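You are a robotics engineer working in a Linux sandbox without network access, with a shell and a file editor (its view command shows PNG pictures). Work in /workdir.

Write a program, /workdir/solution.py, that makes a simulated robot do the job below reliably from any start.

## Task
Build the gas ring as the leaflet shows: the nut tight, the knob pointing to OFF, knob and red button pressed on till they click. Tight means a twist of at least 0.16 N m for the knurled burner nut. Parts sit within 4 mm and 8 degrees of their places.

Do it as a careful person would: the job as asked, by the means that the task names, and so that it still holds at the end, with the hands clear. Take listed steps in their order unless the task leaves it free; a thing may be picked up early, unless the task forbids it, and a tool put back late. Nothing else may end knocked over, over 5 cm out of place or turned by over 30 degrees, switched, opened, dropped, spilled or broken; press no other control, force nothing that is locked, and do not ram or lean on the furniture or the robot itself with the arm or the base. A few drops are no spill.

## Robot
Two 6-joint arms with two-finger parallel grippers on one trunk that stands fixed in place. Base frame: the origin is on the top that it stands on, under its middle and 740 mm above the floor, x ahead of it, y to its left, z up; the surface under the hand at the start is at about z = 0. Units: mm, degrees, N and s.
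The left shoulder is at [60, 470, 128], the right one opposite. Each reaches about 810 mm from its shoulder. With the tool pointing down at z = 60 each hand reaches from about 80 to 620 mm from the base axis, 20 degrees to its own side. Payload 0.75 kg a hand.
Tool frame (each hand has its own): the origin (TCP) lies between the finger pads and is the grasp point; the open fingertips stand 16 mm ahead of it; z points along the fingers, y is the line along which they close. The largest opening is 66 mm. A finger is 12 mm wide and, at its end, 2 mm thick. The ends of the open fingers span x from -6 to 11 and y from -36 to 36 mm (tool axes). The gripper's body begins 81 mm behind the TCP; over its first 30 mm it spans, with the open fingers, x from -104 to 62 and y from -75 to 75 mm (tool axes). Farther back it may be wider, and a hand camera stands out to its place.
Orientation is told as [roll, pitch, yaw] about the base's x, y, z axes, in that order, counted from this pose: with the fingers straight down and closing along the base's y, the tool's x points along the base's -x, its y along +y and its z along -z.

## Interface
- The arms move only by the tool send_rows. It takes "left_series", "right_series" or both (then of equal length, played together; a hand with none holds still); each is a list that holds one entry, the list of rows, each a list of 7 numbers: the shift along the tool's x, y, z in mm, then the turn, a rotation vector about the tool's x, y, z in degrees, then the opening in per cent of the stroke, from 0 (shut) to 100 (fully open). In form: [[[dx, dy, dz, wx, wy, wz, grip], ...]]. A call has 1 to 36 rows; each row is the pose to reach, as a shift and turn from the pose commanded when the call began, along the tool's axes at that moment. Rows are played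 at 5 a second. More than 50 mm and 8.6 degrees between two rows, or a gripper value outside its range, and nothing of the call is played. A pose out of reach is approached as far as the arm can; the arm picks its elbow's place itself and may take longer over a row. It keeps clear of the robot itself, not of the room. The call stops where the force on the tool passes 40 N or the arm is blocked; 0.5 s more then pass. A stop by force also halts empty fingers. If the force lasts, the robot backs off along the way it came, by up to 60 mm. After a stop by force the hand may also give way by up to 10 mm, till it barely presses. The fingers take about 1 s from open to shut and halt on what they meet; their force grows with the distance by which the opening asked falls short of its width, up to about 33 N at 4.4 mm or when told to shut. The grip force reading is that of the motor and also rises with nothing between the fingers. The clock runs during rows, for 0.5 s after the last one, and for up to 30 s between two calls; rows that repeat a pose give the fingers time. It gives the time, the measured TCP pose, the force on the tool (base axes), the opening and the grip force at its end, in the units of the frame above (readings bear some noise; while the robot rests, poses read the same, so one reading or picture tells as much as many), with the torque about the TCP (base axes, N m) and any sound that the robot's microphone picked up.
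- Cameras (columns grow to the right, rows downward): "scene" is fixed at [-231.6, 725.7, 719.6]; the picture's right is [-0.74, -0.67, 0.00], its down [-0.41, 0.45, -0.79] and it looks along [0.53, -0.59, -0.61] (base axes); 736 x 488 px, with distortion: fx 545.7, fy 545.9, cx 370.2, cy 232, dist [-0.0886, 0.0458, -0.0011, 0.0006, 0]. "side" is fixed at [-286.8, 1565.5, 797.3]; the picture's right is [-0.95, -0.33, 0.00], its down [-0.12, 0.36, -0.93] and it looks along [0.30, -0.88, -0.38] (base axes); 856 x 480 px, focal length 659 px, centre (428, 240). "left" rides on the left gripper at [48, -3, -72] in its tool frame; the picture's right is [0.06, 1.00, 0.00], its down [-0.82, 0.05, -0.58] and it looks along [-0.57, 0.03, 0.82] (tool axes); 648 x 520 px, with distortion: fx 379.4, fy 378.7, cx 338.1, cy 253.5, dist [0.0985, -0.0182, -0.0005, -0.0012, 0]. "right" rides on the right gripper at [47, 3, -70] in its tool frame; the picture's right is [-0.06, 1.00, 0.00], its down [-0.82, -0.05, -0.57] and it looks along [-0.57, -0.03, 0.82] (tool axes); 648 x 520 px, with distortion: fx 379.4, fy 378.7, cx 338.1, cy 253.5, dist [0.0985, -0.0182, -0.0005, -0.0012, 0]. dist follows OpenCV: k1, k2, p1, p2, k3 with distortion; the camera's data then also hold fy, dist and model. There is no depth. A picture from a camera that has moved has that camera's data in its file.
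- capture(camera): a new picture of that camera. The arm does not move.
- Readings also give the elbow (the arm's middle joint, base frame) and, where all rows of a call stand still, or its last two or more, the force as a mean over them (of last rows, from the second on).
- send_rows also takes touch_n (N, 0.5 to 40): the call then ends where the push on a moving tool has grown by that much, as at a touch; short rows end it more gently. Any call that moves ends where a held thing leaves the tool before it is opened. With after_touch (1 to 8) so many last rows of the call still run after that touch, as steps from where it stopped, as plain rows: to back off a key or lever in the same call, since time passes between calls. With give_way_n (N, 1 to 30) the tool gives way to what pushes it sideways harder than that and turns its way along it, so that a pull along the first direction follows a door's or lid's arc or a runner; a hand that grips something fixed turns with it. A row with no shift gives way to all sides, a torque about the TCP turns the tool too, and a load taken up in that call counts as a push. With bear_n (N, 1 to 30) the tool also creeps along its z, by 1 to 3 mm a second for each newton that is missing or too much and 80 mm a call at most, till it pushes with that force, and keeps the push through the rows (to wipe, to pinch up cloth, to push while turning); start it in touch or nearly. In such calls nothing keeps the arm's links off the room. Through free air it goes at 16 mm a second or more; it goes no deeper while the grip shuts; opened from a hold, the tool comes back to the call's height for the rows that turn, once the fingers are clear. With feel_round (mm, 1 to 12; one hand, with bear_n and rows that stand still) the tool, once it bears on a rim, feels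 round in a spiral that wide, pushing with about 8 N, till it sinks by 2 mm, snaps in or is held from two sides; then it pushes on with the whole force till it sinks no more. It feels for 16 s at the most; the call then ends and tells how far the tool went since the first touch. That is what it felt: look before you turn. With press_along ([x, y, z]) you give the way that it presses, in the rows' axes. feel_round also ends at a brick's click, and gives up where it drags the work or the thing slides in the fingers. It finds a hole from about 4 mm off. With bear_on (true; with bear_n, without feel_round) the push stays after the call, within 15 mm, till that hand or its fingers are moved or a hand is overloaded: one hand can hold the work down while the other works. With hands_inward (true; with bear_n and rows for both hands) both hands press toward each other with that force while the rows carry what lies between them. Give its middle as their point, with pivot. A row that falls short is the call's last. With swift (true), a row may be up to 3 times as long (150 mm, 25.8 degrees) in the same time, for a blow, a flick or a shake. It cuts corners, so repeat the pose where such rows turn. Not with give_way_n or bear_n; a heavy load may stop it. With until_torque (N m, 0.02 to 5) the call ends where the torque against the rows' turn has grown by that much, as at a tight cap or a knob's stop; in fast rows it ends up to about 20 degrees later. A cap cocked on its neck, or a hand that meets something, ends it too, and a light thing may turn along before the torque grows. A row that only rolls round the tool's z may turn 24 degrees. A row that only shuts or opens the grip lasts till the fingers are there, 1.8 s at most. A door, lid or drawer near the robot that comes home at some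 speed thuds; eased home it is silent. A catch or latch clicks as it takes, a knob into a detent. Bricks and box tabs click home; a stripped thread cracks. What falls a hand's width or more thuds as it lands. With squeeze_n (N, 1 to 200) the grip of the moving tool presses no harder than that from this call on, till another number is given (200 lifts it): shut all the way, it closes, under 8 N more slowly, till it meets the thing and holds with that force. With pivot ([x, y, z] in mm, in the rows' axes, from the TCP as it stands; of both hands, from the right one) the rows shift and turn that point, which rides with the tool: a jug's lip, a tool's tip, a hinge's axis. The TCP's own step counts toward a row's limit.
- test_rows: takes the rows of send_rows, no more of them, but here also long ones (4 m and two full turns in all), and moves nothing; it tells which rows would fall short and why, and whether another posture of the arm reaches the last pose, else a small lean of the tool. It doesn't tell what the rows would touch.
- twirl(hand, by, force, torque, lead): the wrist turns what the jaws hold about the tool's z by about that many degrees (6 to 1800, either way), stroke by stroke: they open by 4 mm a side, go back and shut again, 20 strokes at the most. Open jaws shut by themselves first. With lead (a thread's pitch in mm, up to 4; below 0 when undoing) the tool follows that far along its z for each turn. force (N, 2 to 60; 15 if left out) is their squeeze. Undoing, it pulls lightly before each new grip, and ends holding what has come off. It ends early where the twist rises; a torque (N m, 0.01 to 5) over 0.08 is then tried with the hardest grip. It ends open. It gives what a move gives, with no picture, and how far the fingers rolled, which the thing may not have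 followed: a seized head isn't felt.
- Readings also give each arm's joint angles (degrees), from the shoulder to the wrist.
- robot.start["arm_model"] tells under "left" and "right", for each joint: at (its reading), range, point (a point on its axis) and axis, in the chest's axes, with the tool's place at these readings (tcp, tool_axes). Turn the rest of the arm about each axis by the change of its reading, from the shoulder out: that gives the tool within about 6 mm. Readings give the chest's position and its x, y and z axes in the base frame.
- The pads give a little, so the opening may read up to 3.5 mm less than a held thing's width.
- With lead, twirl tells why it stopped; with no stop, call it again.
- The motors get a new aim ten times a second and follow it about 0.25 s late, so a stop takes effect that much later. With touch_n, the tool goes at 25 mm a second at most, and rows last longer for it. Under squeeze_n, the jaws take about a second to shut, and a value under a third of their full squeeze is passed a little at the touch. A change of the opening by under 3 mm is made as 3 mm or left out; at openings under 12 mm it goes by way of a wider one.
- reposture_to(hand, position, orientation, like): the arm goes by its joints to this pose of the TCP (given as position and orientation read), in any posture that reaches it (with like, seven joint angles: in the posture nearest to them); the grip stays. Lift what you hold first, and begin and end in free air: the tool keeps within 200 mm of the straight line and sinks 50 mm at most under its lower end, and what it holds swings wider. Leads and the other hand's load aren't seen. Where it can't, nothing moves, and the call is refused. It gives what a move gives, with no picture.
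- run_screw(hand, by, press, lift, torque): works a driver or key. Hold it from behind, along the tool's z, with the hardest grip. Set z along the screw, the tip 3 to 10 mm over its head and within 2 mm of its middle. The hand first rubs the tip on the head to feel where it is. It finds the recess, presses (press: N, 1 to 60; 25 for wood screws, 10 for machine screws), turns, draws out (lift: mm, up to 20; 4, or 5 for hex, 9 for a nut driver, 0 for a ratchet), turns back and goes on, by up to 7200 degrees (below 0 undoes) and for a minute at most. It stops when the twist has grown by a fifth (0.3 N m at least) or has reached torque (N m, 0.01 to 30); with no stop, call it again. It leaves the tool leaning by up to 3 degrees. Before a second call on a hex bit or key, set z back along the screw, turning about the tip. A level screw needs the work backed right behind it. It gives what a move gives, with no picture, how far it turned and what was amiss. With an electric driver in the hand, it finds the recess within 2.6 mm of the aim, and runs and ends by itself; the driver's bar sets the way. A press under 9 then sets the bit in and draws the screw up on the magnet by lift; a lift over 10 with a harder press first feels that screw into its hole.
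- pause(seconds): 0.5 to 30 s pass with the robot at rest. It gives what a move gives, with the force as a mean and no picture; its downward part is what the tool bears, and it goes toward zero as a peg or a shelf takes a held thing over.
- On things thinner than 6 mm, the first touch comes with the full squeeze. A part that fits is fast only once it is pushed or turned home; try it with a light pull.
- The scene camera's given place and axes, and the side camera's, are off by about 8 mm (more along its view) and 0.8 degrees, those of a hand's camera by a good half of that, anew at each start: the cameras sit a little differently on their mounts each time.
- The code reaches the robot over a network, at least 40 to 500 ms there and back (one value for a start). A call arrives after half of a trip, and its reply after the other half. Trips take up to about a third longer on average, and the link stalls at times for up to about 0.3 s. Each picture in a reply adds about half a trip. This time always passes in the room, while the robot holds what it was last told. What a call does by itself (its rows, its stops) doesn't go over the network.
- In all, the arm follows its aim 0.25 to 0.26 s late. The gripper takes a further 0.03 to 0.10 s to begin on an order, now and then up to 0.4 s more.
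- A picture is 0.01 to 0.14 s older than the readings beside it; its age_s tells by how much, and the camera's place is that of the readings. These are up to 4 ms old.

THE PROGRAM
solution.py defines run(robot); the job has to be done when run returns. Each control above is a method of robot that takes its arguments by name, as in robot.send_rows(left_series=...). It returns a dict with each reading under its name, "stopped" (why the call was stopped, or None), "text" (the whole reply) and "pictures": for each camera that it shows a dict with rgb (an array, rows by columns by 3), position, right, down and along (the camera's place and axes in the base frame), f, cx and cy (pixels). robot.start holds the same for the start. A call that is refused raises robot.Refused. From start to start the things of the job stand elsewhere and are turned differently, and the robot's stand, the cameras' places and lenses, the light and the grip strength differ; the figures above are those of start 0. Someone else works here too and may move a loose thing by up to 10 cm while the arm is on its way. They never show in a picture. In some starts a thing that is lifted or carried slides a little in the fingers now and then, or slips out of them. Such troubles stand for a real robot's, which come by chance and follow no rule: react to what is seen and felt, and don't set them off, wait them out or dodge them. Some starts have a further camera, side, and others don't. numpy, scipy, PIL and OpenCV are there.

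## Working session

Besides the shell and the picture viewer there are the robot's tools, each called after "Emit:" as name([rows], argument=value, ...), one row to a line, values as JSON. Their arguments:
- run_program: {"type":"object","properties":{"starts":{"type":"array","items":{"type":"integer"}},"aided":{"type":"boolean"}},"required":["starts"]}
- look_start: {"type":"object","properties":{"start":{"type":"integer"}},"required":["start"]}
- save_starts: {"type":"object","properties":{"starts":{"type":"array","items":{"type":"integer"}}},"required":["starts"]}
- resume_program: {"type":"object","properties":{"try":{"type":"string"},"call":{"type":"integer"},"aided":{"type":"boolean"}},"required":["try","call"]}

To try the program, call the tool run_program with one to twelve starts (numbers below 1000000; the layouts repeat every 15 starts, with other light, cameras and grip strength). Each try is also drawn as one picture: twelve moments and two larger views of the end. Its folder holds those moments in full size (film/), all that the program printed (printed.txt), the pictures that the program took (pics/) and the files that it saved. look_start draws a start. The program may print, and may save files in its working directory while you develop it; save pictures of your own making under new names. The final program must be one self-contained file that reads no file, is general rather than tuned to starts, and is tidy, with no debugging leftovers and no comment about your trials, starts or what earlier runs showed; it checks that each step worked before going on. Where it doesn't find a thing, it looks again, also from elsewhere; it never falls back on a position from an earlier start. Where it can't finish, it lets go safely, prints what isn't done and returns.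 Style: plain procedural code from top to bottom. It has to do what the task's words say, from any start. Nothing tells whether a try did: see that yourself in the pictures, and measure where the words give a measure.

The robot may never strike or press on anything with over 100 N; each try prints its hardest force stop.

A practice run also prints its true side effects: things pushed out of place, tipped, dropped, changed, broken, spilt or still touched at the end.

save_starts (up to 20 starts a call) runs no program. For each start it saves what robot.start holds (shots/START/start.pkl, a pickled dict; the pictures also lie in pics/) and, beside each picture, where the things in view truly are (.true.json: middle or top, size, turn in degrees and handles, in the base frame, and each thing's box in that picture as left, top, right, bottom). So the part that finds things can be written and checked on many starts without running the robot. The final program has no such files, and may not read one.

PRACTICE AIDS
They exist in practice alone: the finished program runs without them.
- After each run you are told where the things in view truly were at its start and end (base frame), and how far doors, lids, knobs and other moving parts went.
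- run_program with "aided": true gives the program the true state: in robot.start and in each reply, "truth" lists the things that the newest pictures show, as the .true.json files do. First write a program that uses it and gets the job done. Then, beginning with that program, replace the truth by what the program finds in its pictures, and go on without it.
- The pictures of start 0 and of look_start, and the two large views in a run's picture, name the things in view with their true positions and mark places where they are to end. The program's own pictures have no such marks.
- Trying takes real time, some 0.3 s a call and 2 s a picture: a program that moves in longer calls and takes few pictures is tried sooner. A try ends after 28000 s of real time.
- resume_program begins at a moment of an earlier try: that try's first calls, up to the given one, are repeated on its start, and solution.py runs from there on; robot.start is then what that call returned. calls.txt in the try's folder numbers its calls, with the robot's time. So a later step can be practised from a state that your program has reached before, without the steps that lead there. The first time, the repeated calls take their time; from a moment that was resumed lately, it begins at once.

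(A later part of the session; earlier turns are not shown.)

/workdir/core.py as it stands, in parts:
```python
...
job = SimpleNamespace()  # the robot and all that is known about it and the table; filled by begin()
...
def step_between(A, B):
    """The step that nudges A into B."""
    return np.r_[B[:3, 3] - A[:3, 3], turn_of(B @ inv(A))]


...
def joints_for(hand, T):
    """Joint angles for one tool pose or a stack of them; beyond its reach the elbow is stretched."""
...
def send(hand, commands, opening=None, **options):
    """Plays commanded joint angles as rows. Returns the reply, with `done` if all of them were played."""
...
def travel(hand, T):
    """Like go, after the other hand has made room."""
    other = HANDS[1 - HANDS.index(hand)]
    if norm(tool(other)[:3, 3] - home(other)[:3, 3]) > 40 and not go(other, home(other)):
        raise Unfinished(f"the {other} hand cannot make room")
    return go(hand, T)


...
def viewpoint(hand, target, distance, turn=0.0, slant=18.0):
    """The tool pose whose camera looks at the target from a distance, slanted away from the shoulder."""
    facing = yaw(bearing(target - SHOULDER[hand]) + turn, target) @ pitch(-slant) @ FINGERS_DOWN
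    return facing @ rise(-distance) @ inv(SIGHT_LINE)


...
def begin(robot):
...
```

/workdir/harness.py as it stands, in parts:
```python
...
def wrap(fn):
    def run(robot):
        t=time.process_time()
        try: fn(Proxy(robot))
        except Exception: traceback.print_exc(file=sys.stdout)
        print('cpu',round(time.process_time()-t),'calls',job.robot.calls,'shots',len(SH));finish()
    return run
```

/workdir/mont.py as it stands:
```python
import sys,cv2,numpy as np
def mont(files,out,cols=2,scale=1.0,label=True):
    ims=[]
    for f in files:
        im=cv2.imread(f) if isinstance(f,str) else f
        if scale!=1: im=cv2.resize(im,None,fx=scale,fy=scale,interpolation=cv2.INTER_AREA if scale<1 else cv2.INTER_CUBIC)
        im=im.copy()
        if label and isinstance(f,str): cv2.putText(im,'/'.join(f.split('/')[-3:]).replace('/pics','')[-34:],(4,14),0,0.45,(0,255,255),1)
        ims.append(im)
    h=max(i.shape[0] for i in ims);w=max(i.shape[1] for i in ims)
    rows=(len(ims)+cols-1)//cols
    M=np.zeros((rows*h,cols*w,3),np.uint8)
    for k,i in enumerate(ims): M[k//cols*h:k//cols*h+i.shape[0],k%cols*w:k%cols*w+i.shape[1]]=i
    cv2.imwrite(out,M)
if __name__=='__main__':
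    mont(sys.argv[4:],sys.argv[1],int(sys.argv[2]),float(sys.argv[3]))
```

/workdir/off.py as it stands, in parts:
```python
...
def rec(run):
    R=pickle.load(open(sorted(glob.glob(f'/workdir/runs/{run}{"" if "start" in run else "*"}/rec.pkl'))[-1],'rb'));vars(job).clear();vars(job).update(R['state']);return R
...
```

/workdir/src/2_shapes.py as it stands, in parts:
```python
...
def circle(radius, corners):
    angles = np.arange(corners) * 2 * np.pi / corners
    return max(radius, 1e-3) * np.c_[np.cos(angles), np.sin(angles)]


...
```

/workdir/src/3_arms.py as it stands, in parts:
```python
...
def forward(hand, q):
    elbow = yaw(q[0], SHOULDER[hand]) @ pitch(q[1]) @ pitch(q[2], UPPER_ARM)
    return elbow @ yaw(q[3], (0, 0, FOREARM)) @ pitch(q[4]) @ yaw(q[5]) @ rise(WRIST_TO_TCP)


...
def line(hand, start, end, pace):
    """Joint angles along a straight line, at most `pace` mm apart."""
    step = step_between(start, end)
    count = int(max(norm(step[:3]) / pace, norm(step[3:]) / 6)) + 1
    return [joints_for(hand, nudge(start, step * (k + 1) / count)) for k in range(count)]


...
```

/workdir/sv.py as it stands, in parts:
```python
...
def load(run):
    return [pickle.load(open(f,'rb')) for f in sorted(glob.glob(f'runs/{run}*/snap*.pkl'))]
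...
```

Emit:
run_program(starts=[2], aided=true)

```text
start 2: the program ran to its end; ended at 159 s after 123 calls; force stops 0; side effects: none; picture: runs/011_start2/film.png
truly, at the start (base frame, mm): gas ring stand middle [302.0, 20.0, 48.0], turned -90.0 degrees; steel drip ring middle [342.0, 285.0, 21.0], turned -90.0 degrees; burner cross middle [177.0, -168.0, 18.0], turned 68.0 degrees; burner head middle [191.0, -400.0, 17.0], turned -58.0 degrees; burner head middle [262.0, -275.0, 25.0], turned -90.0 degrees; burner head middle [147.0, -286.0, 17.0], turned -8.0 degrees; burner head middle [446.0, -403.0, 17.0], turned -122.0 degrees; pan support middle [388.0, -160.0, 28.0], turned 0.0 degrees; pan support middle [388.0, -218.0, 29.0], turned 0.0 degrees; pan support middle [388.0, -276.0, 29.0], turned 0.0 degrees; pan support middle [388.0, -334.0, 29.0], turned 0.0 degrees; knurled burner nut middle [172.0, 189.0, 16.0], turned 87.0 degrees; gas knob middle [81.0, 304.0, 13.0], turned -20.0 degrees; igniter button middle [189.0, 282.0, 18.0], turned -90.0 degrees; green parts board middle [307.0, 20.0, 14.0], turned -90.0 degrees; gas ring leaflet middle [577.0, 26.0, 133.0], turned -91.0 degrees
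truly, at the end (base frame, mm): gas ring stand middle [302.0, 20.0, 48.0], turned -90.0 degrees; steel drip ring middle [342.0, 285.0, 21.0], turned -90.0 degrees; burner cross middle [177.0, -168.0, 18.0], turned 68.0 degrees; burner head middle [191.0, -400.0, 17.0], turned -58.0 degrees; burner head middle [262.0, -275.0, 25.0], turned -90.0 degrees; burner head middle [147.0, -286.0, 17.0], turned -8.0 degrees; burner head middle [446.0, -403.0, 17.0], turned -122.0 degrees; pan support middle [388.0, -160.0, 28.0], turned 0.0 degrees; pan support middle [388.0, -218.0, 29.0], turned 0.0 degrees; pan support middle [388.0, -276.0, 29.0], turned 0.0 degrees; pan support middle [388.0, -334.0, 29.0], turned 0.0 degrees; knurled burner nut middle [172.0, 189.0, 16.0], turned 87.0 degrees; gas knob middle [81.0, 304.0, 13.0], turned -20.0 degrees; igniter button middle [189.0, 282.0, 18.0], turned -90.0 degrees; green parts board middle [307.0, 20.0, 14.0], turned -90.0 degrees; gas ring leaflet middle [577.0, 26.0, 133.0], turned -91.0 degrees
0.0, 92.3, -17.3], 'right_elbow': [2.0, -468.0, 428.1], "left joints allow a turn about the tool's z of": [190.0, -150.0], 'chest position': [0.0, 0.0, 128.1], 'chest axes': [[1.0, 0.0, 0.0], [0.0, 1.0, 0.0], [0.0, 0.0, 1.0]], 'truth': [{'name': 'gas ring stand', 'centre': [302.0, 20.0, 48.0], 'size': [216.0, 271.0, 80.0], 'yaw': -90.0, 'tilt': 0, 'foot_top_z': [8.0, 88.0]}, {'name': 'steel drip ring', 'centre': [342.0, 285.0, 21.0], 'size': [211.0, 206.0, 26.0], 'yaw': -90.0, 'tilt': 0, 'foot_top_z': [8.0, 34.0]}, {'name': 'burner cross', 'centre': [177.0, -168.0, 18.0], 'size': [103.0, 103.0, 20.0], 'yaw': 68.0, 'tilt': 0, 'foot_top_z': [8.0, 28.0]}, {'name': 'burner head', 'centre': [191.0, -400.0, 17.0], 'size': [31.0, 30.0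, 34.0], 'yaw': -58.0, 'tilt': 0, 'foot_top_z': [0.0, 34.0]}, {'name': 'burner head', 'centre': [262.0, -275.0, 25.0], 'size': [31.0, 30.0, 34.0], 'yaw': -90.0, 'tilt': 0, 'foot_top_z': [8.0, 42.0]}, {'name': 'burner head', 'centre': [147.0, -286.0, 17.0], 'size': [31.0, 30.0, 34.0], 'yaw': -8.0, 'tilt': 0, 'foot_top_z': [0.0, 34.0]}, {'name': 'burner head', 'centre': [446.0, -403.0, 17.0], 'size': [31.0, 30.0, 34.0], 'yaw': -122.0, 'tilt': 0, 'foot_top_z': [0.0, 34.0]}, {'name': 'pan support', 'centre': [388.0, -160.0, 28.0], 'size': [86.0, 9.0, 44.0], 'yaw': 0.0, 'tilt': 3, 'foot_top_z': [4.0, 53.0]}, {'name': 'pan support', 'centre': [388.0, -218.0, 29.0], 'size': [86.0, 9.0, 44.0], 'yaw': 0.0, 'tilt': 3, 'foot_top_z': [4.0, 53.0]}, {'name': 'pan support', 'centre': [388.0, -276.0, 29.0], 'size': [86.0, 9.0, 44.0], 'yaw': 0.0, 'tilt': 3, 'foot_top_z': [4.0, 53.0]}, {'name': 'pan support', 'centre': [388.0, -334.0, 29.0], 'size': [86.0, 9.0, 44.0], 'yaw': 0.0, 'tilt': 3, 'foot_top_z': [4.0, 53.0]}, {'name': 'knurled burner nut', 'centre': [172.0, 189.0, 16.0], 'size': [29.0, 29.0, 16.0], 'yaw': 87.0, 'tilt': 0, 'foot_top_z': [8.0, 24.0]}, {'name': 'gas knob', 'centre': [81.0, 304.0, 13.0], 'size': [31.0, 31.0, 26.0], 'yaw': -20.0, 'tilt': 0, 'foot_top_z': [0.0, 26.0]}, {'name': 'igniter button', 'centre': [189.0, 282.0, 18.0], 'size': [19.0, 19.0, 19.0], 'yaw': -90.0, 'tilt': 0, 'foot_top_z': [8.0, 27.0]}, {'name': 'green parts board', 'centre': [307.0, 20.0, 14.0], 'size': [800.0, 300.0, 28.0], 'yaw': -90.0, 'tilt': 0, 'foot_top_z': [0.0, 28.0]}, {'name': 'gas ring leaflet', 'centre': [577.0, 26.0, 133.0], 'size': [420.0, 193.0, 265.0], 'yaw': -91.0, 'tilt': 0, 'foot_top_z': [0.0, 265.0]}], 'pictures': {}}
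cpu 1 calls 123 shots 2
```

```bash
cd /workdir; cut -c1-330 runs/011_start2/printed.txt | grep -v "^   \[" | head -50; grep "^   \[" runs/011_start2/printed.txt | cut -c1-200 | head -3
```

```text
travel True [-0.95  0.91 -5.61 -1.16  0.32  0.16]
right 0 [ 0.15  1.71 -6.51] | [ 1.05  0.51 -8.21] | [ 0.15  0.81 -8.51] | [  0.15   0.81 -12.11] [-1.12  0.52  0.06] lag [-0.22 -2.28  0.44  0.34 -0.14 -0.17]
right 1 [-0.14 -0.53 -4.97] | [-0.14 -0.83 -1.97] | [ 0.86  0.37 -2.97] | [ 0.86  0.37 -2.97] [-0.55  0.05 -0.09] lag [-0.28 -2.28  2.27  0.46 -1.25 -0.22]
   down [ 1.26  0.97 -9.57] | [  1.06  -0.23 -13.17] | [ 0.26 -0.03 -9.87] | [  0.76   0.37 -14.07] | [  1.56  -0.43 -14.57] | [ 1.46  0.47 -6.77] [-4.9 -9.  -3.3]
right 2 [ -0.15   0.01 -14.41] | [-0.15  0.91 -5.81] | [  1.15   0.91 -10.11] | [  1.05  -0.59 -12.51] [-1.53  0.5  -0.04] lag [-0.26 -2.45  0.67  0.58 -0.55 -0.17]
right 3 [ 0.62  2.55 -8.03] | [  0.22   0.95 -14.13] | [ 1.32  0.05 -7.43] | [ -0.08   0.85 -14.23] [-1.29  0.66  0.01] lag [ 0.06 -2.38  0.22  0.3  -0.03  0.12]
   down [  0.52   0.75 -12.33] | [  0.82   0.55 -12.43] | [  0.32  -0.45 -14.23] | [  0.52  -0.65 -13.13] | [ -0.58   0.65 -11.93] | [  1.52   0.85 -10.13] [-4.4 -6.5 -3.2]
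right 4 [ 0.65  0.51 -9.31] | [ 0.75  0.51 -8.81] | [ 0.75 -0.09 -7.41] | [ 0.75 -0.09 -7.41] [-1.14  0.43 -0.14] lag [-0.26 -2.47  1.71  0.44 -1.19 -0.36]
right 5 [  1.12   0.84 -14.04] | [  1.62   1.04 -14.34] | [  1.52   0.34 -14.54] | [  0.72  -0.86 -13.94] [-1.87  0.73 -0.05] lag [-0.19 -2.78  1.    0.55 -0.95  0.11]
   down [  1.32  -0.36 -13.34] | [  1.02  -0.46 -13.04] | [  0.52   0.44 -13.24] | [ -0.08   0.44 -12.74] | [  0.02   0.24 -13.24] | [ 1.32 -0.56 -7.74] [-6.5 -8.9 -4. ]
right 6 [-1.05  0.51 -5.41] | [ -0.75   0.21 -12.11] | [-0.25  0.71 -2.01] | [  0.75   0.51 -10.01] [-0.96  0.29 -0.04] lag [-0.3  -2.09  0.5   0.47 -0.14 -0.2 ]
right 7 [ 1.11 -0.17  6.28] | [ 1.11 -0.37  1.48] | [ 1.11 -0.57  1.48] | [-0.09  0.13  1.48] [-0.15 -0.3   0.15] lag [ 0.01 -1.3   1.3   0.57 -0.72  0.39]
   down [ 0.11  0.63 -9.12] | [  1.31  -0.27 -10.32] | [ -0.29   0.43 -11.22] | [ -0.09  -0.27 -13.42] | [  0.11  -0.27 -11.62] | [ 1.71  0.53 -7.62] [-4.8 -8.6 -2.7]
travel True [-0.03  1.22  0.69  0.02 -0.5  -0.05]
left 0 [-0.23 -0.38 -0.11] | [ 1.07  0.32 -0.11] | [ 0.87  0.02 -0.11] | [-0.43 -0.08 -0.41] [ 0.14 -0.02 -0.05] lag [-0.14 -1.02  0.73 -0.19 -0.39 -0.26]
left 1 [-0.    0.19  0.14] [ 0.08 -0.11  0.23] lag [-0.1   0.65 -0.38 -0.32 -0.36  0.04]
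   down [ 0.5  -0.51  1.74] | [ 0.8  -0.01 -0.06] | [ 0.8   0.19 -0.06] | [-0.2   0.89 -0.96] | [-1.5   0.19  0.74] | [-1.1   0.29 -5.56] [-0.5  0.4 -3.5]
left 2 [ 0.17  0.32 -1.41] | [ 0.17  0.32 -1.01] | [-0.03  0.22 -1.01] | [ 0.67  0.82 -1.11] [ 0.19 -0.23 -0.15] lag [ 0.27  0.66 -0.82 -0.51  0.42  0.2 ]
left 3 [1.44 0.94 2.05] | [ 0.64 -0.16  0.05] | [ 0.54  0.24 -2.25] | [-0.26  1.04 -1.95] [0.38 0.17 0.07] lag [ 0.13 -0.87 -0.56 -0.19  0.06  0.3 ]
   down [ 0.24 -0.16  0.85] | [-0.16  1.54 -3.65] | [-0.56  1.64 -1.35] | [-0.26  0.94  0.45] | [-0.46  0.44 -1.45] | [-0.06  1.14 -5.15] [ 0.  -0.2 -3.6]
left 4 [-1.13  0.12 -1.51] | [-0.53 -1.08 -0.01] | [ 0.77 -0.58 -0.11] | [-0.13 -0.28 -0.11] [-0.2   0.09 -0.05] lag [-0.19  0.76 -0.65 -0.07  0.51  0.13]
left 5 [-0.3   1.41  0.56] | [-0.5   0.21 -0.54] | [ 0.1   0.01 -0.74] | [ 0.5   0.61 -1.64] [ 0.04  0.07 -0.06] lag [ 0.13  1.12 -0.98 -0.17  0.55  0.12]
   down [-0.6   1.81 -4.64] | [ 0.2   0.71 -1.74] | [-0.5   0.01 -1.34] | [-0.2   1.01 -0.64] | [-0.1   0.11 -0.04] | [-0.3   1.81 -5.54] [-0.8  1.4 -3.4]
left 6 [ 0.27  0.72 -2.61] | [ 0.77 -0.08 -0.81] | [ 0.87 -0.38  0.69] | [1.07 0.62 0.89] [-0.09 -0.2   0.15] lag [-0.23  0.81 -0.77 -0.03  0.37  0.25]
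left 7 [0.12 1.9  0.19] | [-0.78  0.4  -1.61] | [ 0.62  0.6  -1.51] | [ 0.22  1.2  -0.81] [ 0.25 -0.15 -0.15] lag [-0.12  0.46 -0.93 -0.35  0.31 -0.27]
   down [-0.28  1.1  -0.61] | [ 0.02  1.   -0.21] | [-0.48 -0.5  -1.11] | [-0.68  0.7  -1.31] | [ 0.32  0.2  -0.51] | [ 0.82  1.8  -5.71] [-0.6  0.3 -2.8]
clock: 158.8
left_position: [211.3, 46.6, 147.9]
left_orientation: [0.4, 0.9, -51.5]
left_wrist_force: [0.9, -0.2, -3.1]
left_mean force: [0.09, -0.15, -2.94]
left_torque: [-0.14, 0.01, 0.02]
left_grip_width: 33.0
left_grasp_force: 0.2
left_joint angles: [70.4, 19.5, 0.0, 78.9, -0.1, 82.7, 18.8]
left_elbow: [111.9, 322.9, 391.0]
right_position: [299.9, -479.8, 238.3]
right_orientation: [0.1, 0.3, 14.9]
right_wrist_force: [4.0, 1.3, 1.8]
right_mean force: [4.0, 0.19, 2.62]
right_torque: [0.0, 0.07, -0.03]
right_grip_width: 66.0
right_grasp_force: 0.0
right_joint angles: [-2.4, -22.2, 0.0, 110.4, 0.0, 92.3, -17.3]
right_elbow: [2.0, -468.0, 428.1]
left joints allow a turn about the tool's z of: [190.0, -150.0]
chest position: [0.0, 0.0, 128.1]
chest axes: [[1.0, 0.0, 0.0], [0.0, 1.0, 0.0], [0.0, 0.0, 1.0]]
{'stopped': None, 'clock': 158.8, 'left_position': [211.3, 46.6, 147.9], 'left_orientation': [0.4, 0.9, -51.5], 'left_wrist_force': [0.9, -0.2, -3.1], 'left_mean force': [0.09, -0.15, -2.94], 'left_torque': [-0.14, 0.01, 0.02], 'left_grip_width': 33.0, 'left_grasp_force': 0.2, 'left_joint angles': [70.4, 19.5, 0.0, 78.9, -0.1, 8
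cpu 1 calls 123 shots 2
```

```bash
cd /workdir; cat > solution.py <<'E'
import sys,os; sys.path.insert(0,'/workdir')
from harness import *
from core import *
def main(robot):
    begin(robot);rng=np.random.default_rng(1);D=[]
    def S(h,c,tag):
        r=send(h,list(c));D.append((h,tag,np.array(c),job.arms[h].joints.copy(),job.arms[h].force,r['clock']))
    for h,P in (('right',(330,-20,150)),('right',(240,-60,130)),('left',(200,200,130))):
        T=viewpoint(h,np.array(P,float),100,20);travel(h,T);q=joints_for(h,T);u=np.array([.05,.16,.12,.06,.08,.05])
        for k in [*range(0,20),*range(20,-20,-1),*range(-20,0)]: S(h,[q+u*k],f'{P} stair')
        for k in range(24):
            c=job.arms[h].command;g=q+u*rng.uniform(-25,25,6);n=(1,3,10)[k%3]
            S(h,[c+(g-c)*(j+1)/n for j in range(n)],f'{P} ramp{n}')
            if k%4==0: S(h,[g]*5,f'{P} wait')
    pickle.dump(D,open('D.pkl','wb'))
run=wrap(main)
E
```

```text
(no output)
```

Emit:
run_program(starts=[2])

```text
start 2: the program ran to its end; ended at 97 s after 100 calls; force stops 0; side effects: none; picture: runs/012_start2/film.png
truly, at the start (base frame, mm): gas ring stand middle [302.0, 20.0, 48.0], turned -90.0 degrees; steel drip ring middle [342.0, 285.0, 21.0], turned -90.0 degrees; burner cross middle [177.0, -168.0, 18.0], turned 68.0 degrees; burner head middle [191.0, -400.0, 17.0], turned -58.0 degrees; burner head middle [262.0, -275.0, 25.0], turned -90.0 degrees; burner head middle [147.0, -286.0, 17.0], turned -8.0 degrees; burner head middle [446.0, -403.0, 17.0], turned -122.0 degrees; pan support middle [388.0, -160.0, 28.0], turned 0.0 degrees; pan support middle [388.0, -218.0, 29.0], turned 0.0 degrees; pan support middle [388.0, -276.0, 29.0], turned 0.0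 degrees; pan support middle [388.0, -334.0, 29.0], turned 0.0 degrees; knurled burner nut middle [172.0, 189.0, 16.0], turned 87.0 degrees; gas knob middle [81.0, 304.0, 13.0], turned -20.0 degrees; igniter button middle [189.0, 282.0, 18.0], turned -90.0 degrees; green parts board middle [307.0, 20.0, 14.0], turned -90.0 degrees; gas ring leaflet middle [577.0, 26.0, 133.0], turned -91.0 degrees
truly, at the end (base frame, mm): gas ring stand middle [302.0, 20.0, 48.0], turned -90.0 degrees; steel drip ring middle [342.0, 285.0, 21.0], turned -90.0 degrees; burner cross middle [177.0, -168.0, 18.0], turned 68.0 degrees; burner head middle [191.0, -400.0, 17.0], turned -58.0 degrees; burner head middle [262.0, -275.0, 25.0], turned -90.0 degrees; burner head middle [147.0, -286.0, 17.0], turned -8.0 degrees; burner head middle [446.0, -403.0, 17.0], turned -122.0 degrees; pan support middle [388.0, -160.0, 28.0], turned 0.0 degrees; pan support middle [388.0, -218.0, 29.0], turned 0.0 degrees; pan support middle [388.0, -276.0, 29.0], turned 0.0 degrees; pan support middle [388.0, -334.0, 29.0], turned 0.0 degrees; knurled burner nut middle [172.0, 189.0, 16.0], turned 87.0 degrees; gas knob middle [81.0, 304.0, 13.0], turned -20.0 degrees; igniter button middle [189.0, 282.0, 18.0], turned -90.0 degrees; green parts board middle [307.0, 20.0, 14.0], turned -90.0 degrees; gas ring leaflet middle [577.0, 26.0, 133.0], turned -91.0 degrees
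Traceback (most recent call last):
  File "/workdir/harness.py", line 38, in run
    try: fn(Proxy(robot))
         ~~^^^^^^^^^^^^^^
  File "solution.py", line 13, in main
    S(h,[c+(g-c)*(j+1)/n for j in range(n)],f'{P} ramp{n}')
    ~^^^^^^^^^^^^^^^^^^^^^^^^^^^^^^^^^^^^^^^^^^^^^^^^^^^^^^
  File "solution.py", line 7, in S
    r=send(h,list(c));D.append((h,tag,np.array(c),job.arms[h].joints.copy(),job.arms[h].force,r['clock']))
  File "/workdir/core.py", line 300, in send
    reply = take_readings(job.robot.send_rows(**{hand + "_series": [rows_for(hand, chunk)]}, **options))
                          ~~~~~~~~~~~~~~~~~~~^^^^^^^^^^^^^^^^^^^^^^^^^^^^^^^^^^^^^^^^^^^^^^^^^^^^^^^^^^
  File "/workdir/harness.py", line 15, in f
    r=getattr(s.r,n)(**kw);s.calls+=1;s.note(r)
Refused: row 1 steps farther than a row can; nothing moved
cpu 0 calls 99 shots 2
```

```bash
cd /workdir; sed -i 's/g=q+u\*rng.uniform(-25,25,6);n=(1,3,10)\[k%3\]/g=q+u*rng.uniform(-25,25,6);n=(2,4,12)[k%3]/' solution.py
```

```text
(no output)
```

Emit:
run_program(starts=[2], aided=true)

```text
start 2: the program ran to its end; ended at 379 s after 344 calls; force stops 0; side effects: none; picture: runs/013_start2/film.png
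truly, at the start (base frame, mm): gas ring stand middle [302.0, 20.0, 48.0], turned -90.0 degrees; steel drip ring middle [342.0, 285.0, 21.0], turned -90.0 degrees; burner cross middle [177.0, -168.0, 18.0], turned 68.0 degrees; burner head middle [191.0, -400.0, 17.0], turned -58.0 degrees; burner head middle [262.0, -275.0, 25.0], turned -90.0 degrees; burner head middle [147.0, -286.0, 17.0], turned -8.0 degrees; burner head middle [446.0, -403.0, 17.0], turned -122.0 degrees; pan support middle [388.0, -160.0, 28.0], turned 0.0 degrees; pan support middle [388.0, -218.0, 29.0], turned 0.0 degrees; pan support middle [388.0, -276.0, 29.0], turned 0.0 degrees; pan support middle [388.0, -334.0, 29.0], turned 0.0 degrees; knurled burner nut middle [172.0, 189.0, 16.0], turned 87.0 degrees; gas knob middle [81.0, 304.0, 13.0], turned -20.0 degrees; igniter button middle [189.0, 282.0, 18.0], turned -90.0 degrees; green parts board middle [307.0, 20.0, 14.0], turned -90.0 degrees; gas ring leaflet middle [577.0, 26.0, 133.0], turned -91.0 degrees
truly, at the end (base frame, mm): gas ring stand middle [302.0, 20.0, 48.0], turned -90.0 degrees; steel drip ring middle [342.0, 285.0, 21.0], turned -90.0 degrees; burner cross middle [177.0, -168.0, 18.0], turned 68.0 degrees; burner head middle [191.0, -400.0, 17.0], turned -58.0 degrees; burner head middle [262.0, -275.0, 25.0], turned -90.0 degrees; burner head middle [147.0, -286.0, 17.0], turned -8.0 degrees; burner head middle [446.0, -403.0, 17.0], turned -122.0 degrees; pan support middle [388.0, -160.0, 28.0], turned 0.0 degrees; pan support middle [388.0, -218.0, 29.0], turned 0.0 degrees; pan support middle [388.0, -276.0, 29.0], turned 0.0 degrees; pan support middle [388.0, -334.0, 29.0], turned 0.0 degrees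; knurled burner nut middle [172.0, 189.0, 16.0], turned 87.0 degrees; gas knob middle [81.0, 304.0, 13.0], turned -20.0 degrees; igniter button middle [189.0, 282.0, 18.0], turned -90.0 degrees; green parts board middle [307.0, 20.0, 14.0], turned -90.0 degrees; gas ring leaflet middle [577.0, 26.0, 133.0], turned -91.0 degrees
cpu 2 calls 344 shots 2
```

```bash
cd /workdir; python -c "import matplotlib" ; cat > plt.py <<'E'
import cv2,numpy as np
def plot(series,w=420,h=260,title=''):
    im=np.full((h,w,3),255,np.uint8);X=np.concatenate([s[0] for s in series]);Y=np.concatenate([s[1] for s in series])
    x0,x1,y0,y1=X.min(),X.max(),Y.min(),Y.max();f=lambda x,y:(int(8+(x-x0)/(x1-x0+1e-9)*(w-16)),int(h-8-(y-y0)/(y1-y0+1e-9)*(h-30)))
    if y0<0<y1: cv2.line(im,f(x0,0),f(x1,0),(200,200,200))
    for k,(x,y,*o) in enumerate(series):
        c=[(200,0,0),(0,0,220),(0,150,0),(0,0,0),(180,0,180)][k%5];P=[f(a,b) for a,b in zip(x,y)]
        for p in P: cv2.circle(im,p,2,c,-1)
        if not o: cv2.polylines(im,[np.array(P)],False,c)
    cv2.putText(im,f'{title} x[{x0:.2f},{x1:.2f}] y[{y0:.2f},{y1:.2f}]',(3,13),0,0.42,(0,0,0),1);return im
E
python - <<'E'
import pickle,numpy as np
from plt import plot;from mont import mont
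D=pickle.load(open('runs/013_start2/D.pkl','rb'));ims=[]
Ps=[]
for d in D:
    p=d[1].rsplit(' ',1)[0]
    if p not in Ps: Ps.append(p)
for j in range(6):
  for p in Ps:
    A=[d for d in D if d[1]==p+' stair'];c=np.array([d[2][-1][j] for d in A]);q=np.array([d[3][j] for d in A])
    ser=[(c,c-q)]
    for n in (2,4,12):
        B=[d for d in D if d[1]==p+f' ramp{n}'];ser.append((np.array([d[2][-1][j] for d in B]),np.array([d[2][-1][j]-d[3][j] for d in B]),1))
    ims.append(plot(ser,title=f'q{j} {p}',h=200))
mont(ims,'v/a.png',3)
E
```

```text
Traceback (most recent call last):
  File "<string>", line 1, in <module>
    import matplotlib
ModuleNotFoundError: No module named 'matplotlib'
```

View /workdir/v/a.png

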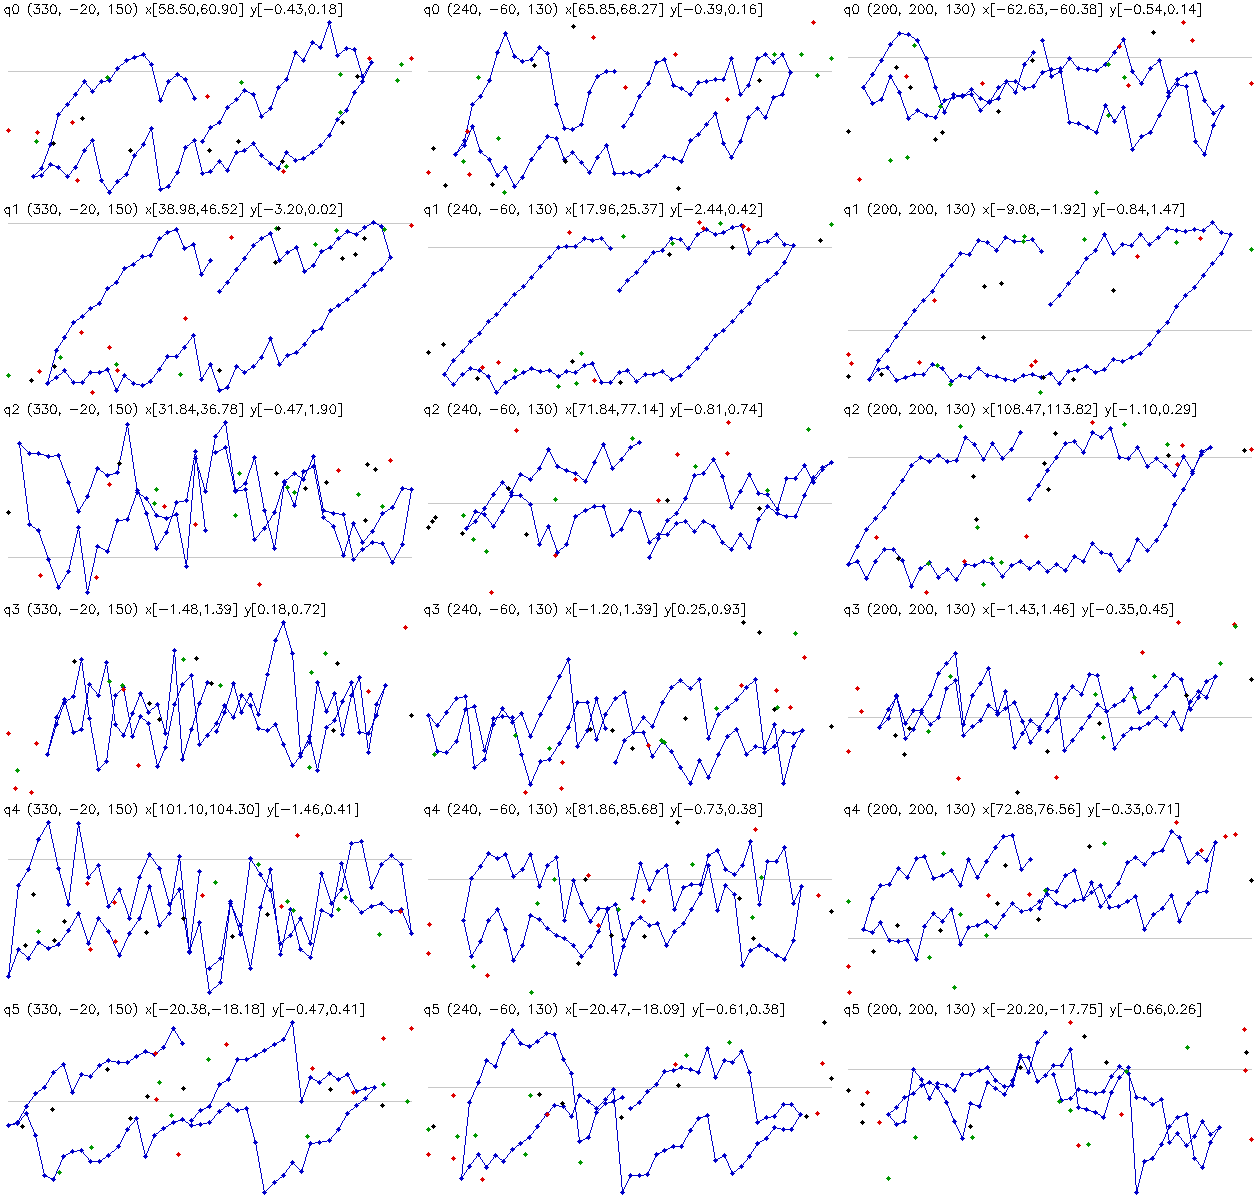

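```bash
cd /workdir; python - <<'E'
import pickle,numpy as np
np.set_printoptions(precision=3,suppress=True,linewidth=200)
D=pickle.load(open('runs/013_start2/D.pkl','rb'));R=pickle.load(open('runs/013_start2/rec.pkl','rb'))
A=[d for d in D if d[1]=='(240, -60, 130) stair']
L=[l for l in R['log'] if l[1]=='send_rows']
byclock={l[3]['clock']:l[3] for l in L}
for d in A[14:62]: print((d[2][-1]-A[0][2][-1])[:3],(d[3]-A[0][3])/(360/4096),byclock[d[5]]['right_joint angles'],d[4])
E
```

```text
[0.7  2.24 1.68] [ 6.804 12.992 14.125  6.132  8.559  5.57 ] [67.8, 23.5, 0.0, 76.3, 0.2, 84.8, -18.7] [1.2 1.9 1.9]
[0.75 2.4  1.8 ] [ 7.032 20.122 12.222  6.44  14.11   9.467] [67.8, 24.0, 0.0, 76.3, 0.2, 85.2, -18.4] [-1.7 -2.1  0. ]
[0.8  2.56 1.92] [ 6.598 19.919 13.598 10.476 11.846  9.73 ] [67.8, 24.0, 0.0, 76.3, 0.5, 85.0, -18.4] [ 0.5 -0.8  2. ]
[0.85 2.72 2.04] [ 7.029 21.541 13.598 10.887 12.735 10.197] [67.8, 24.2, 0.0, 76.3, 0.6, 85.0, -18.4] [0.8 0.6 2.1]
[0.9  2.88 2.16] [ 7.881 22.073 16.75  10.873 12.651 10.016] [67.9, 24.2, 0.0, 76.6, 0.6, 85.1, -18.3] [1.4 0.6 0.7]
[0.95 3.04 2.28] [ 8.164 25.636 16.765 11.66  17.695 10.548] [67.9, 24.6, 0.0, 76.6, 0.7, 85.5, -18.3] [-1.1 -1.8  1.2]
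[1.  3.2 2.4] [ 9.386 27.825 17.434 12.179 17.337 11.796] [68.0, 24.8, 0.0, 76.6, 0.7, 85.5, -18.2] [-0.3 -0.9  0.8]
[0.95 3.04 2.28] [ 9.628 29.221 16.591 12.232 20.375 12.195] [68.0, 24.9, 0.0, 76.6, 0.7, 85.7, -18.2] [-0.6 -1.4  1.3]
[0.9  2.88 2.16] [ 9.173 29.474 16.222 13.259 20.85  11.668] [68.0, 24.9, 0.0, 76.6, 0.7, 85.7, -18.2] [-1.8 -3.7 -1.1]
[0.85 2.72 2.04] [ 9.349 29.07  16.76   9.886 19.663 10.965] [68.0, 24.9, 0.0, 76.6, 0.5, 85.7, -18.2] [-1.5 -3.7 -0.8]
[0.8  2.56 1.92] [ 8.452 28.507 17.579 10.272 18.325 11.118] [68.0, 24.9, 0.0, 76.6, 0.5, 85.6, -18.2] [-0.9 -1.8 -0.8]
[0.75 2.4  1.8 ] [ 8.227 29.714 16.176  9.516 17.089 10.905] [68.0, 24.9, 0.0, 76.6, 0.5, 85.5, -18.2] [-1.  -1.5 -1.3]
[0.7  2.24 1.68] [ 8.543 29.374 14.526  9.18  16.561 11.159] [68.0, 24.9, 0.0, 76.4, 0.4, 85.5, -18.2] [-0.7 -2.8 -3. ]
[0.65 2.08 1.56] [ 8.543 29.485 12.428  7.365 16.758 11.271] [67.9, 24.9, 0.0, 76.2, 0.3, 85.5, -18.2] [-1.4 -3.4 -2.3]
[0.6  1.92 1.44] [ 7.47  29.481 12.425  6.982 10.654 11.149] [67.8, 24.9, 0.0, 76.2, 0.3, 84.9, -18.2] [ 0.3  2.1 -0.1]
[0.55 1.76 1.32] [ 5.789 28.511 13.913  7.166  9.063  9.416] [67.7, 24.9, 0.0, 76.2, 0.3, 84.9, -18.4] [ 0.  -2.2 -2.9]
[0.5 1.6 1.2] [ 5.622 29.178 11.216  7.507 10.015  9.187] [67.7, 24.9, 0.0, 76.1, 0.3, 84.9, -18.4] [-0.2  2.4 -0.5]
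[0.45 1.44 1.08] [ 5.414 29.283 11.446  6.072  5.738  5.598] [67.7, 24.9, 0.0, 76.1, 0.1, 84.6, -18.7] [ 0.8  3.2 -2. ]
[0.4  1.28 0.96] [ 5.089 29.182  9.327  6.406  6.881  5.211] [67.7, 24.9, 0.0, 75.9, 0.1, 84.6, -18.7] [-0.1 -1.  -1.8]
[0.35 1.12 0.84] [ 5.27  29.042  6.277  4.989  7.187  5.462] [67.7, 24.9, 0.0, 75.7, 0.1, 84.6, -18.7] [-0.5 -0.6 -2.8]
[0.3  0.96 0.72] [ 4.59  27.899  4.413  3.593  7.311  5.987] [67.6, 24.7, 0.0, 75.5, 0.0, 84.6, -18.7] [-0.2 -0.2 -2.9]
[0.25 0.8  0.6 ] [ 3.969 24.5    4.138  2.474  7.023  5.385] [67.6, 24.5, 0.0, 75.5, -0.1, 84.6, -18.7] [ 0.   0.7 -1.7]
[0.2  0.64 0.48] [ 3.746 23.308  1.674  2.475  7.08   5.079] [67.6, 24.4, 0.0, 75.2, -0.2, 84.6, -18.7] [-0.1 -0.2 -2.6]
[0.15 0.48 0.36] [ 3.388 21.537  0.517  0.671  4.602  4.801] [67.5, 24.2, 0.0, 75.2, -0.3, 84.3, -18.7] [ 1.   3.5 -1.4]
[0.1  0.32 0.24] [ 2.947 21.1    0.277 -0.001  3.841  5.543] [67.4, 24.2, 0.0, 75.1, -0.3, 84.3, -18.7] [-1.4 -0.4 -1.9]
[0.05 0.16 0.12] [ 2.297 17.089 -1.057 -2.534  2.333  5.046] [67.4, 23.8, 0.0, 75.0, -0.6, 84.2, -18.8] [ 1.7  1.  -1.2]
[0. 0. 0.] [ 1.73  15.553 -1.554 -2.909  1.839  4.484] [67.4, 23.7, 0.0, 75.0, -0.6, 84.1, -18.8] [ 0.2  0.  -2.6]
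[-0.05 -0.16 -0.12] [ 1.19  15.71  -6.086 -2.858  2.624  5.013] [67.3, 23.7, 0.0, 74.6, -0.6, 84.2, -18.8] [ 0.5  1.  -2.4]
[-0.1  -0.32 -0.24] [-0.408 13.907 -7.677 -2.406  3.791 -2.357] [67.2, 23.5, 0.0, 74.6, -0.6, 84.2, -19.4] [ 0.2  1.6 -2.2]
[-0.15 -0.48 -0.36] [-0.539  8.536 -7.051 -4.767 -1.94  -2.288] [67.2, 23.1, 0.0, 74.5, -0.8, 83.9, -19.4] [ 0.7  2.8 -0.6]
[-0.2  -0.64 -0.48] [-0.554  7.014 -7.731 -5.464 -1.188 -2.252] [67.2, 22.9, 0.0, 74.4, -0.8, 83.9, -19.4] [-1.1 -1.4 -2.5]
[-0.25 -0.8  -0.6 ] [ -1.503   6.565 -12.119  -5.032  -1.036  -3.281] [67.1, 22.9, 0.0, 73.9, -0.8, 83.9, -19.5] [-0.5 -0.6 -3. ]
[-0.3  -0.96 -0.72] [ -2.448   4.525 -13.531  -4.97   -1.196  -4.249] [67.0, 22.7, 0.0, 73.9, -0.8, 83.9, -19.5] [ 1.2  3.1 -1.4]
[-0.35 -1.12 -0.84] [ -2.741   3.609 -14.51   -4.896  -2.887  -3.399] [67.0, 22.6, 0.0, 73.8, -0.8, 83.7, -19.5] [-0.7  0.2 -2.9]
[-0.4  -1.28 -0.96] [ -4.089   0.722 -15.216  -5.517  -4.363  -4.666] [66.8, 22.4, 0.0, 73.8, -0.8, 83.6, -19.6] [ 1.1  3.1 -0.6]
[-0.45 -1.44 -1.08] [ -4.729  -0.852 -13.623  -5.129  -5.462  -5.332] [66.8, 22.3, 0.0, 73.8, -0.8, 83.6, -19.6] [ 0.4  2.1 -1.9]
[-0.5 -1.6 -1.2] [ -4.892  -3.254 -14.187  -7.205  -6.861  -5.24 ] [66.8, 22.1, 0.0, 73.8, -1.1, 83.4, -19.6] [-1.3 -1.  -2.1]
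[-0.55 -1.76 -1.32] [ -5.035  -4.46  -18.301  -9.585  -8.429  -5.066] [66.8, 21.9, 0.0, 73.6, -1.3, 83.2, -19.6] [ 1.   2.2 -1. ]
[-0.6  -1.92 -1.44] [ -4.943  -5.182 -17.795 -10.282  -9.663  -4.862] [66.8, 21.9, 0.0, 73.5, -1.3, 83.2, -19.6] [-0.5 -0.7 -3.1]
[-0.65 -2.08 -1.56] [ -5.178  -6.074 -23.275 -10.88   -8.346  -5.026] [66.7, 21.9, 0.0, 72.9, -1.3, 83.3, -19.6] [-0.1  1.2 -1.1]
[-0.7  -2.24 -1.68] [ -6.426  -6.108 -25.581 -10.102  -8.152  -5.205] [66.6, 21.8, 0.0, 72.8, -1.3, 83.3, -19.7] [-1.1 -0.4 -2.4]
[-0.75 -2.4  -1.8 ] [ -6.696 -10.92  -26.936 -12.78  -11.4    -4.999] [66.6, 21.3, 0.0, 72.8, -1.5, 83.0, -19.7] [ 0.7  3.  -0.5]
[-0.8  -2.56 -1.92] [ -7.859 -13.933 -26.647 -13.325 -13.754  -5.964] [66.5, 21.1, 0.0, 72.8, -1.5, 82.8, -19.7] [ 1.3  5.  -0.1]
[-0.85 -2.72 -2.04] [ -8.719 -16.102 -26.49  -12.564 -13.877  -5.733] [66.4, 20.9, 0.0, 72.8, -1.5, 82.8, -19.7] [ 0.3  1.2 -0.8]
[-0.9  -2.88 -2.16] [-10.215 -16.734 -29.102 -12.762 -13.196  -7.179] [66.3, 20.9, 0.0, 72.5, -1.5, 82.8, -19.8] [-0.9 -0.9 -2.8]
[-0.95 -3.04 -2.28] [-10.082 -16.74  -30.755 -13.457 -12.988  -6.947] [66.3, 20.8, 0.0, 72.4, -1.5, 82.8, -19.8] [ 0.   0.3 -2.1]
[-1.  -3.2 -2.4] [-10.323 -20.429 -30.349 -15.809 -16.599  -6.682] [66.3, 20.5, 0.0, 72.4, -1.7, 82.5, -19.8] [ 1.4  2.3 -1.4]
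[-0.95 -3.04 -2.28] [-10.28  -21.226 -29.677 -14.657 -18.744 -11.202] [66.3, 20.5, 0.0, 72.4, -1.6, 82.4, -20.2] [ 2.2  4.9 -0.1]
```

```bash
cd /workdir; python - <<'E'
from off import *
D=pickle.load(open('runs/013_start2/D.pkl','rb'));R=rec('013_start2')
L=[l for l in R['log'] if l[1]=='send_rows'];byclock={l[3]['clock']:l[3] for l in L}
for p in ['(330, -20, 150)','(240, -60, 130)','(200, 200, 130)']:
    A=[d for d in D if d[1]==p+' stair'][38:60];h=A[0][0]
    E=np.array([step_between(forward(h,d[2][-1]),forward(h,d[3])) for d in A]);F=np.array([d[4] for d in A])
    print(p,'mean',E.mean(0),'sd',E.std(0),'diff sd/1.41',np.diff(E,axis=0).std(0)/1.41,'F sd',F.std(0))
    for i,d in enumerate(D):
        if d[1]==p+' wait': print('   wait',step_between(forward(h,D[i-1][3]),forward(h,d[3])),np.array(byclock[d[5]][h+'_joint angles'])-byclock[D[i-1][5]][h+'_joint angles'],d[4]-D[i-1][4])
    for n in (2,4,12):
        o=[[] for _ in range(12)]
        for i,d in enumerate(D):
            if d[1]==p+f' ramp{n}':
                mv=d[3]-D[i-1][3]
                for j in range(6):
                    if abs(mv[j])>0.35: o[2*j+int(mv[j]>0)].append(d[2][-1][j]-d[3][j])
        print('  n',n,' '.join(f'{np.mean(v):5.2f}±{np.std(v):.2f}' if v else '    -     ' for v in o))
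E
```

```text
(330, -20, 150) mean [ -0.4    2.79 -21.37  -2.39   0.96   0.02] sd [0.53 0.71 1.31 0.18 0.15 0.1 ] diff sd/1.41 [0.51 0.38 1.23 0.21 0.15 0.05] F sd [2.92 5.02 2.39]
   wait [ 0.6   0.7  -0.5   0.2  -0.04  0.  ] [ 0.   0.3  0.  -0.4  0.   0.   0. ] [ 0.4 -0.5 -0.5]
   wait [ 0.1   0.7  -0.3   0.12  0.08 -0.  ] [ 0.   0.1  0.  -0.2  0.1  0.   0. ] [0.2 0.1 0.3]
   wait [ 0.  0.  0. -0.  0.  0.] [0. 0. 0. 0. 0. 0. 0.] [-0.1 -0.1  1.4]
   wait [ 0.1  -0.1  -0.   -0.1   0.02 -0.1 ] [ 0.   0.   0.   0.  -0.1  0.1  0. ] [-1.3 -1.2  0.4]
   wait [-0.1 -0.1 -0.1  0.  -0.  -0. ] [0. 0. 0. 0. 0. 0. 0.] [-0.4  0.8 -1.4]
   wait [-0.  -0.  -0.1 -0.   0.   0. ] [0. 0. 0. 0. 0. 0. 0.] [0.4 0.  0.7]
  n 2 -0.21±0.00  0.05±0.00 -2.79±0.30 -0.17±0.11  0.17±0.58  1.29±0.07  0.30±0.13  0.70±0.00 -0.27±0.00 -0.24±0.36 -0.27±0.00  0.29±0.09
  n 4 -0.29±0.04 -0.01±0.03 -2.76±0.16 -0.20±0.13  0.83±0.17  0.93±0.19  0.25±0.00  0.56±0.04 -0.52±0.27 -0.50±0.06 -0.23±0.12  0.04±0.04
  n 12 -0.28±0.02 -0.02±0.00 -2.84±0.14 -0.87±0.89  0.97±0.28  1.03±0.31  0.49±0.03  0.50±0.10 -0.73±0.18 -0.61±0.00 -0.09±0.04     -     
(240, -60, 130) mean [ -0.85  -0.36 -18.5   -2.65   0.61   0.04] sd [0.41 0.79 0.87 0.14 0.14 0.17] diff sd/1.41 [0.31 0.37 0.72 0.13 0.12 0.08] F sd [0.89 1.65 0.9 ]
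   wait [-0.6   0.   -0.8  -0.09  0.11  0.1 ] [ 0.   0.1  0.   0.   0.   0.  -0.1] [-1.3 -0.4  0. ]
   wait [-0.1  -0.2  -1.4  -0.1   0.01  0.  ] [0.  0.1 0.  0.  0.  0.  0. ] [ 0.1 -1.6 -1.6]
   wait [ 0.2   0.4   0.3  -0.01 -0.1  -0.  ] [ 0.   0.   0.  -0.1  0.   0.   0. ] [0.6 0.2 0.4]
   wait [ 0.1 -0.   0.  -0.   0.   0.1] [0. 0. 0. 0. 0. 0. 0.] [-1.2  1.1  0.1]
   wait [ 0.5   0.3   0.5   0.1  -0.01 -0.  ] [ 0.   0.   0.  -0.1  0.   0.   0. ] [-0.2 -0.6  0. ]
   wait [-0.   0.1  0.   0.  -0.   0. ] [0. 0. 0. 0. 0. 0. 0.] [-1.   0.  -0.1]
  n 2 -0.27±0.07  0.04±0.10 -2.07±0.12  0.33±0.07 -0.81±0.00  0.29±0.18  0.26±0.01  0.71±0.06 -0.42±0.14  0.11±0.21 -0.39±0.00  0.14±0.00
  n 4 -0.26±0.04  0.04±0.03 -2.24±0.11  0.25±0.14 -0.21±0.18  0.43±0.22  0.45±0.03  0.89±0.00 -0.65±0.08 -0.03±0.13 -0.37±0.07  0.23±0.04
  n 12 -0.34±0.04 -0.03±0.00 -1.91±0.24  0.05±0.06 -0.20±0.05 -0.04±0.00  0.46±0.04  0.71±0.20 -0.46±0.09 -0.21±0.15 -0.04±0.00  0.04±0.19
(200, 200, 130) mean [-0.88  3.48 -8.08  1.23  0.65  0.1 ] sd [0.31 0.39 0.3  0.09 0.08 0.07] diff sd/1.41 [0.26 0.32 0.28 0.08 0.08 0.03] F sd [0.7  0.55 0.35]
   wait [ 0.1 -0.2 -0.1 -0.  -0.  -0. ] [0. 0. 0. 0. 0. 0. 0.] [ 2.7 -0.4  0.2]
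   wait [ 0.1 -0.1  0.1 -0.   0.   0. ] [ 0.   0.   0.  -0.1  0.   0.   0. ] [-0.1  0.  -1.2]
   wait [ 0.2  -0.    0.2  -0.07 -0.07 -0.1 ] [0. 0. 0. 0. 0. 0. 0.] [ 1.5 -0.9 -1. ]
   wait [-0.1   0.3  -0.    0.07 -0.07  0.  ] [0.  0.  0.  0.  0.  0.1 0. ] [ 0.6  0.2 -0.2]
   wait [-0.7  -0.7   0.6  -0.14 -0.15 -0.1 ] [ 0.2  0.   0.   0.   0.  -0.1  0. ] [ 0.8 -1.1  0.2]
   wait [-0.   0.1 -0.1  0.   0.  -0. ] [0. 0. 0. 0. 0. 0. 0.] [-1.3  1.7  0.1]
  n 2 -0.29±0.21 -0.01±0.10 -0.42±0.06  1.12±0.12 -0.71±0.09  0.11±0.14 -0.11±0.17  0.37±0.07 -0.25±0.08  0.56±0.15  0.26±0.00 -0.18±0.22
  n 4 -0.45±0.06 -0.08±0.00 -0.69±0.15  1.20±0.06 -0.89±0.08  0.19±0.08  0.02±0.09  0.27±0.10 -0.00±0.19  0.58±0.00 -0.39±0.15 -0.03±0.15
  n 12 -0.29±0.04  0.04±0.06 -0.64±0.03     -      -0.83±0.00  0.12±0.07 -0.16±0.11  0.14±0.04 -0.01±0.06  0.40±0.13 -0.11±0.12  0.14±0.04
```

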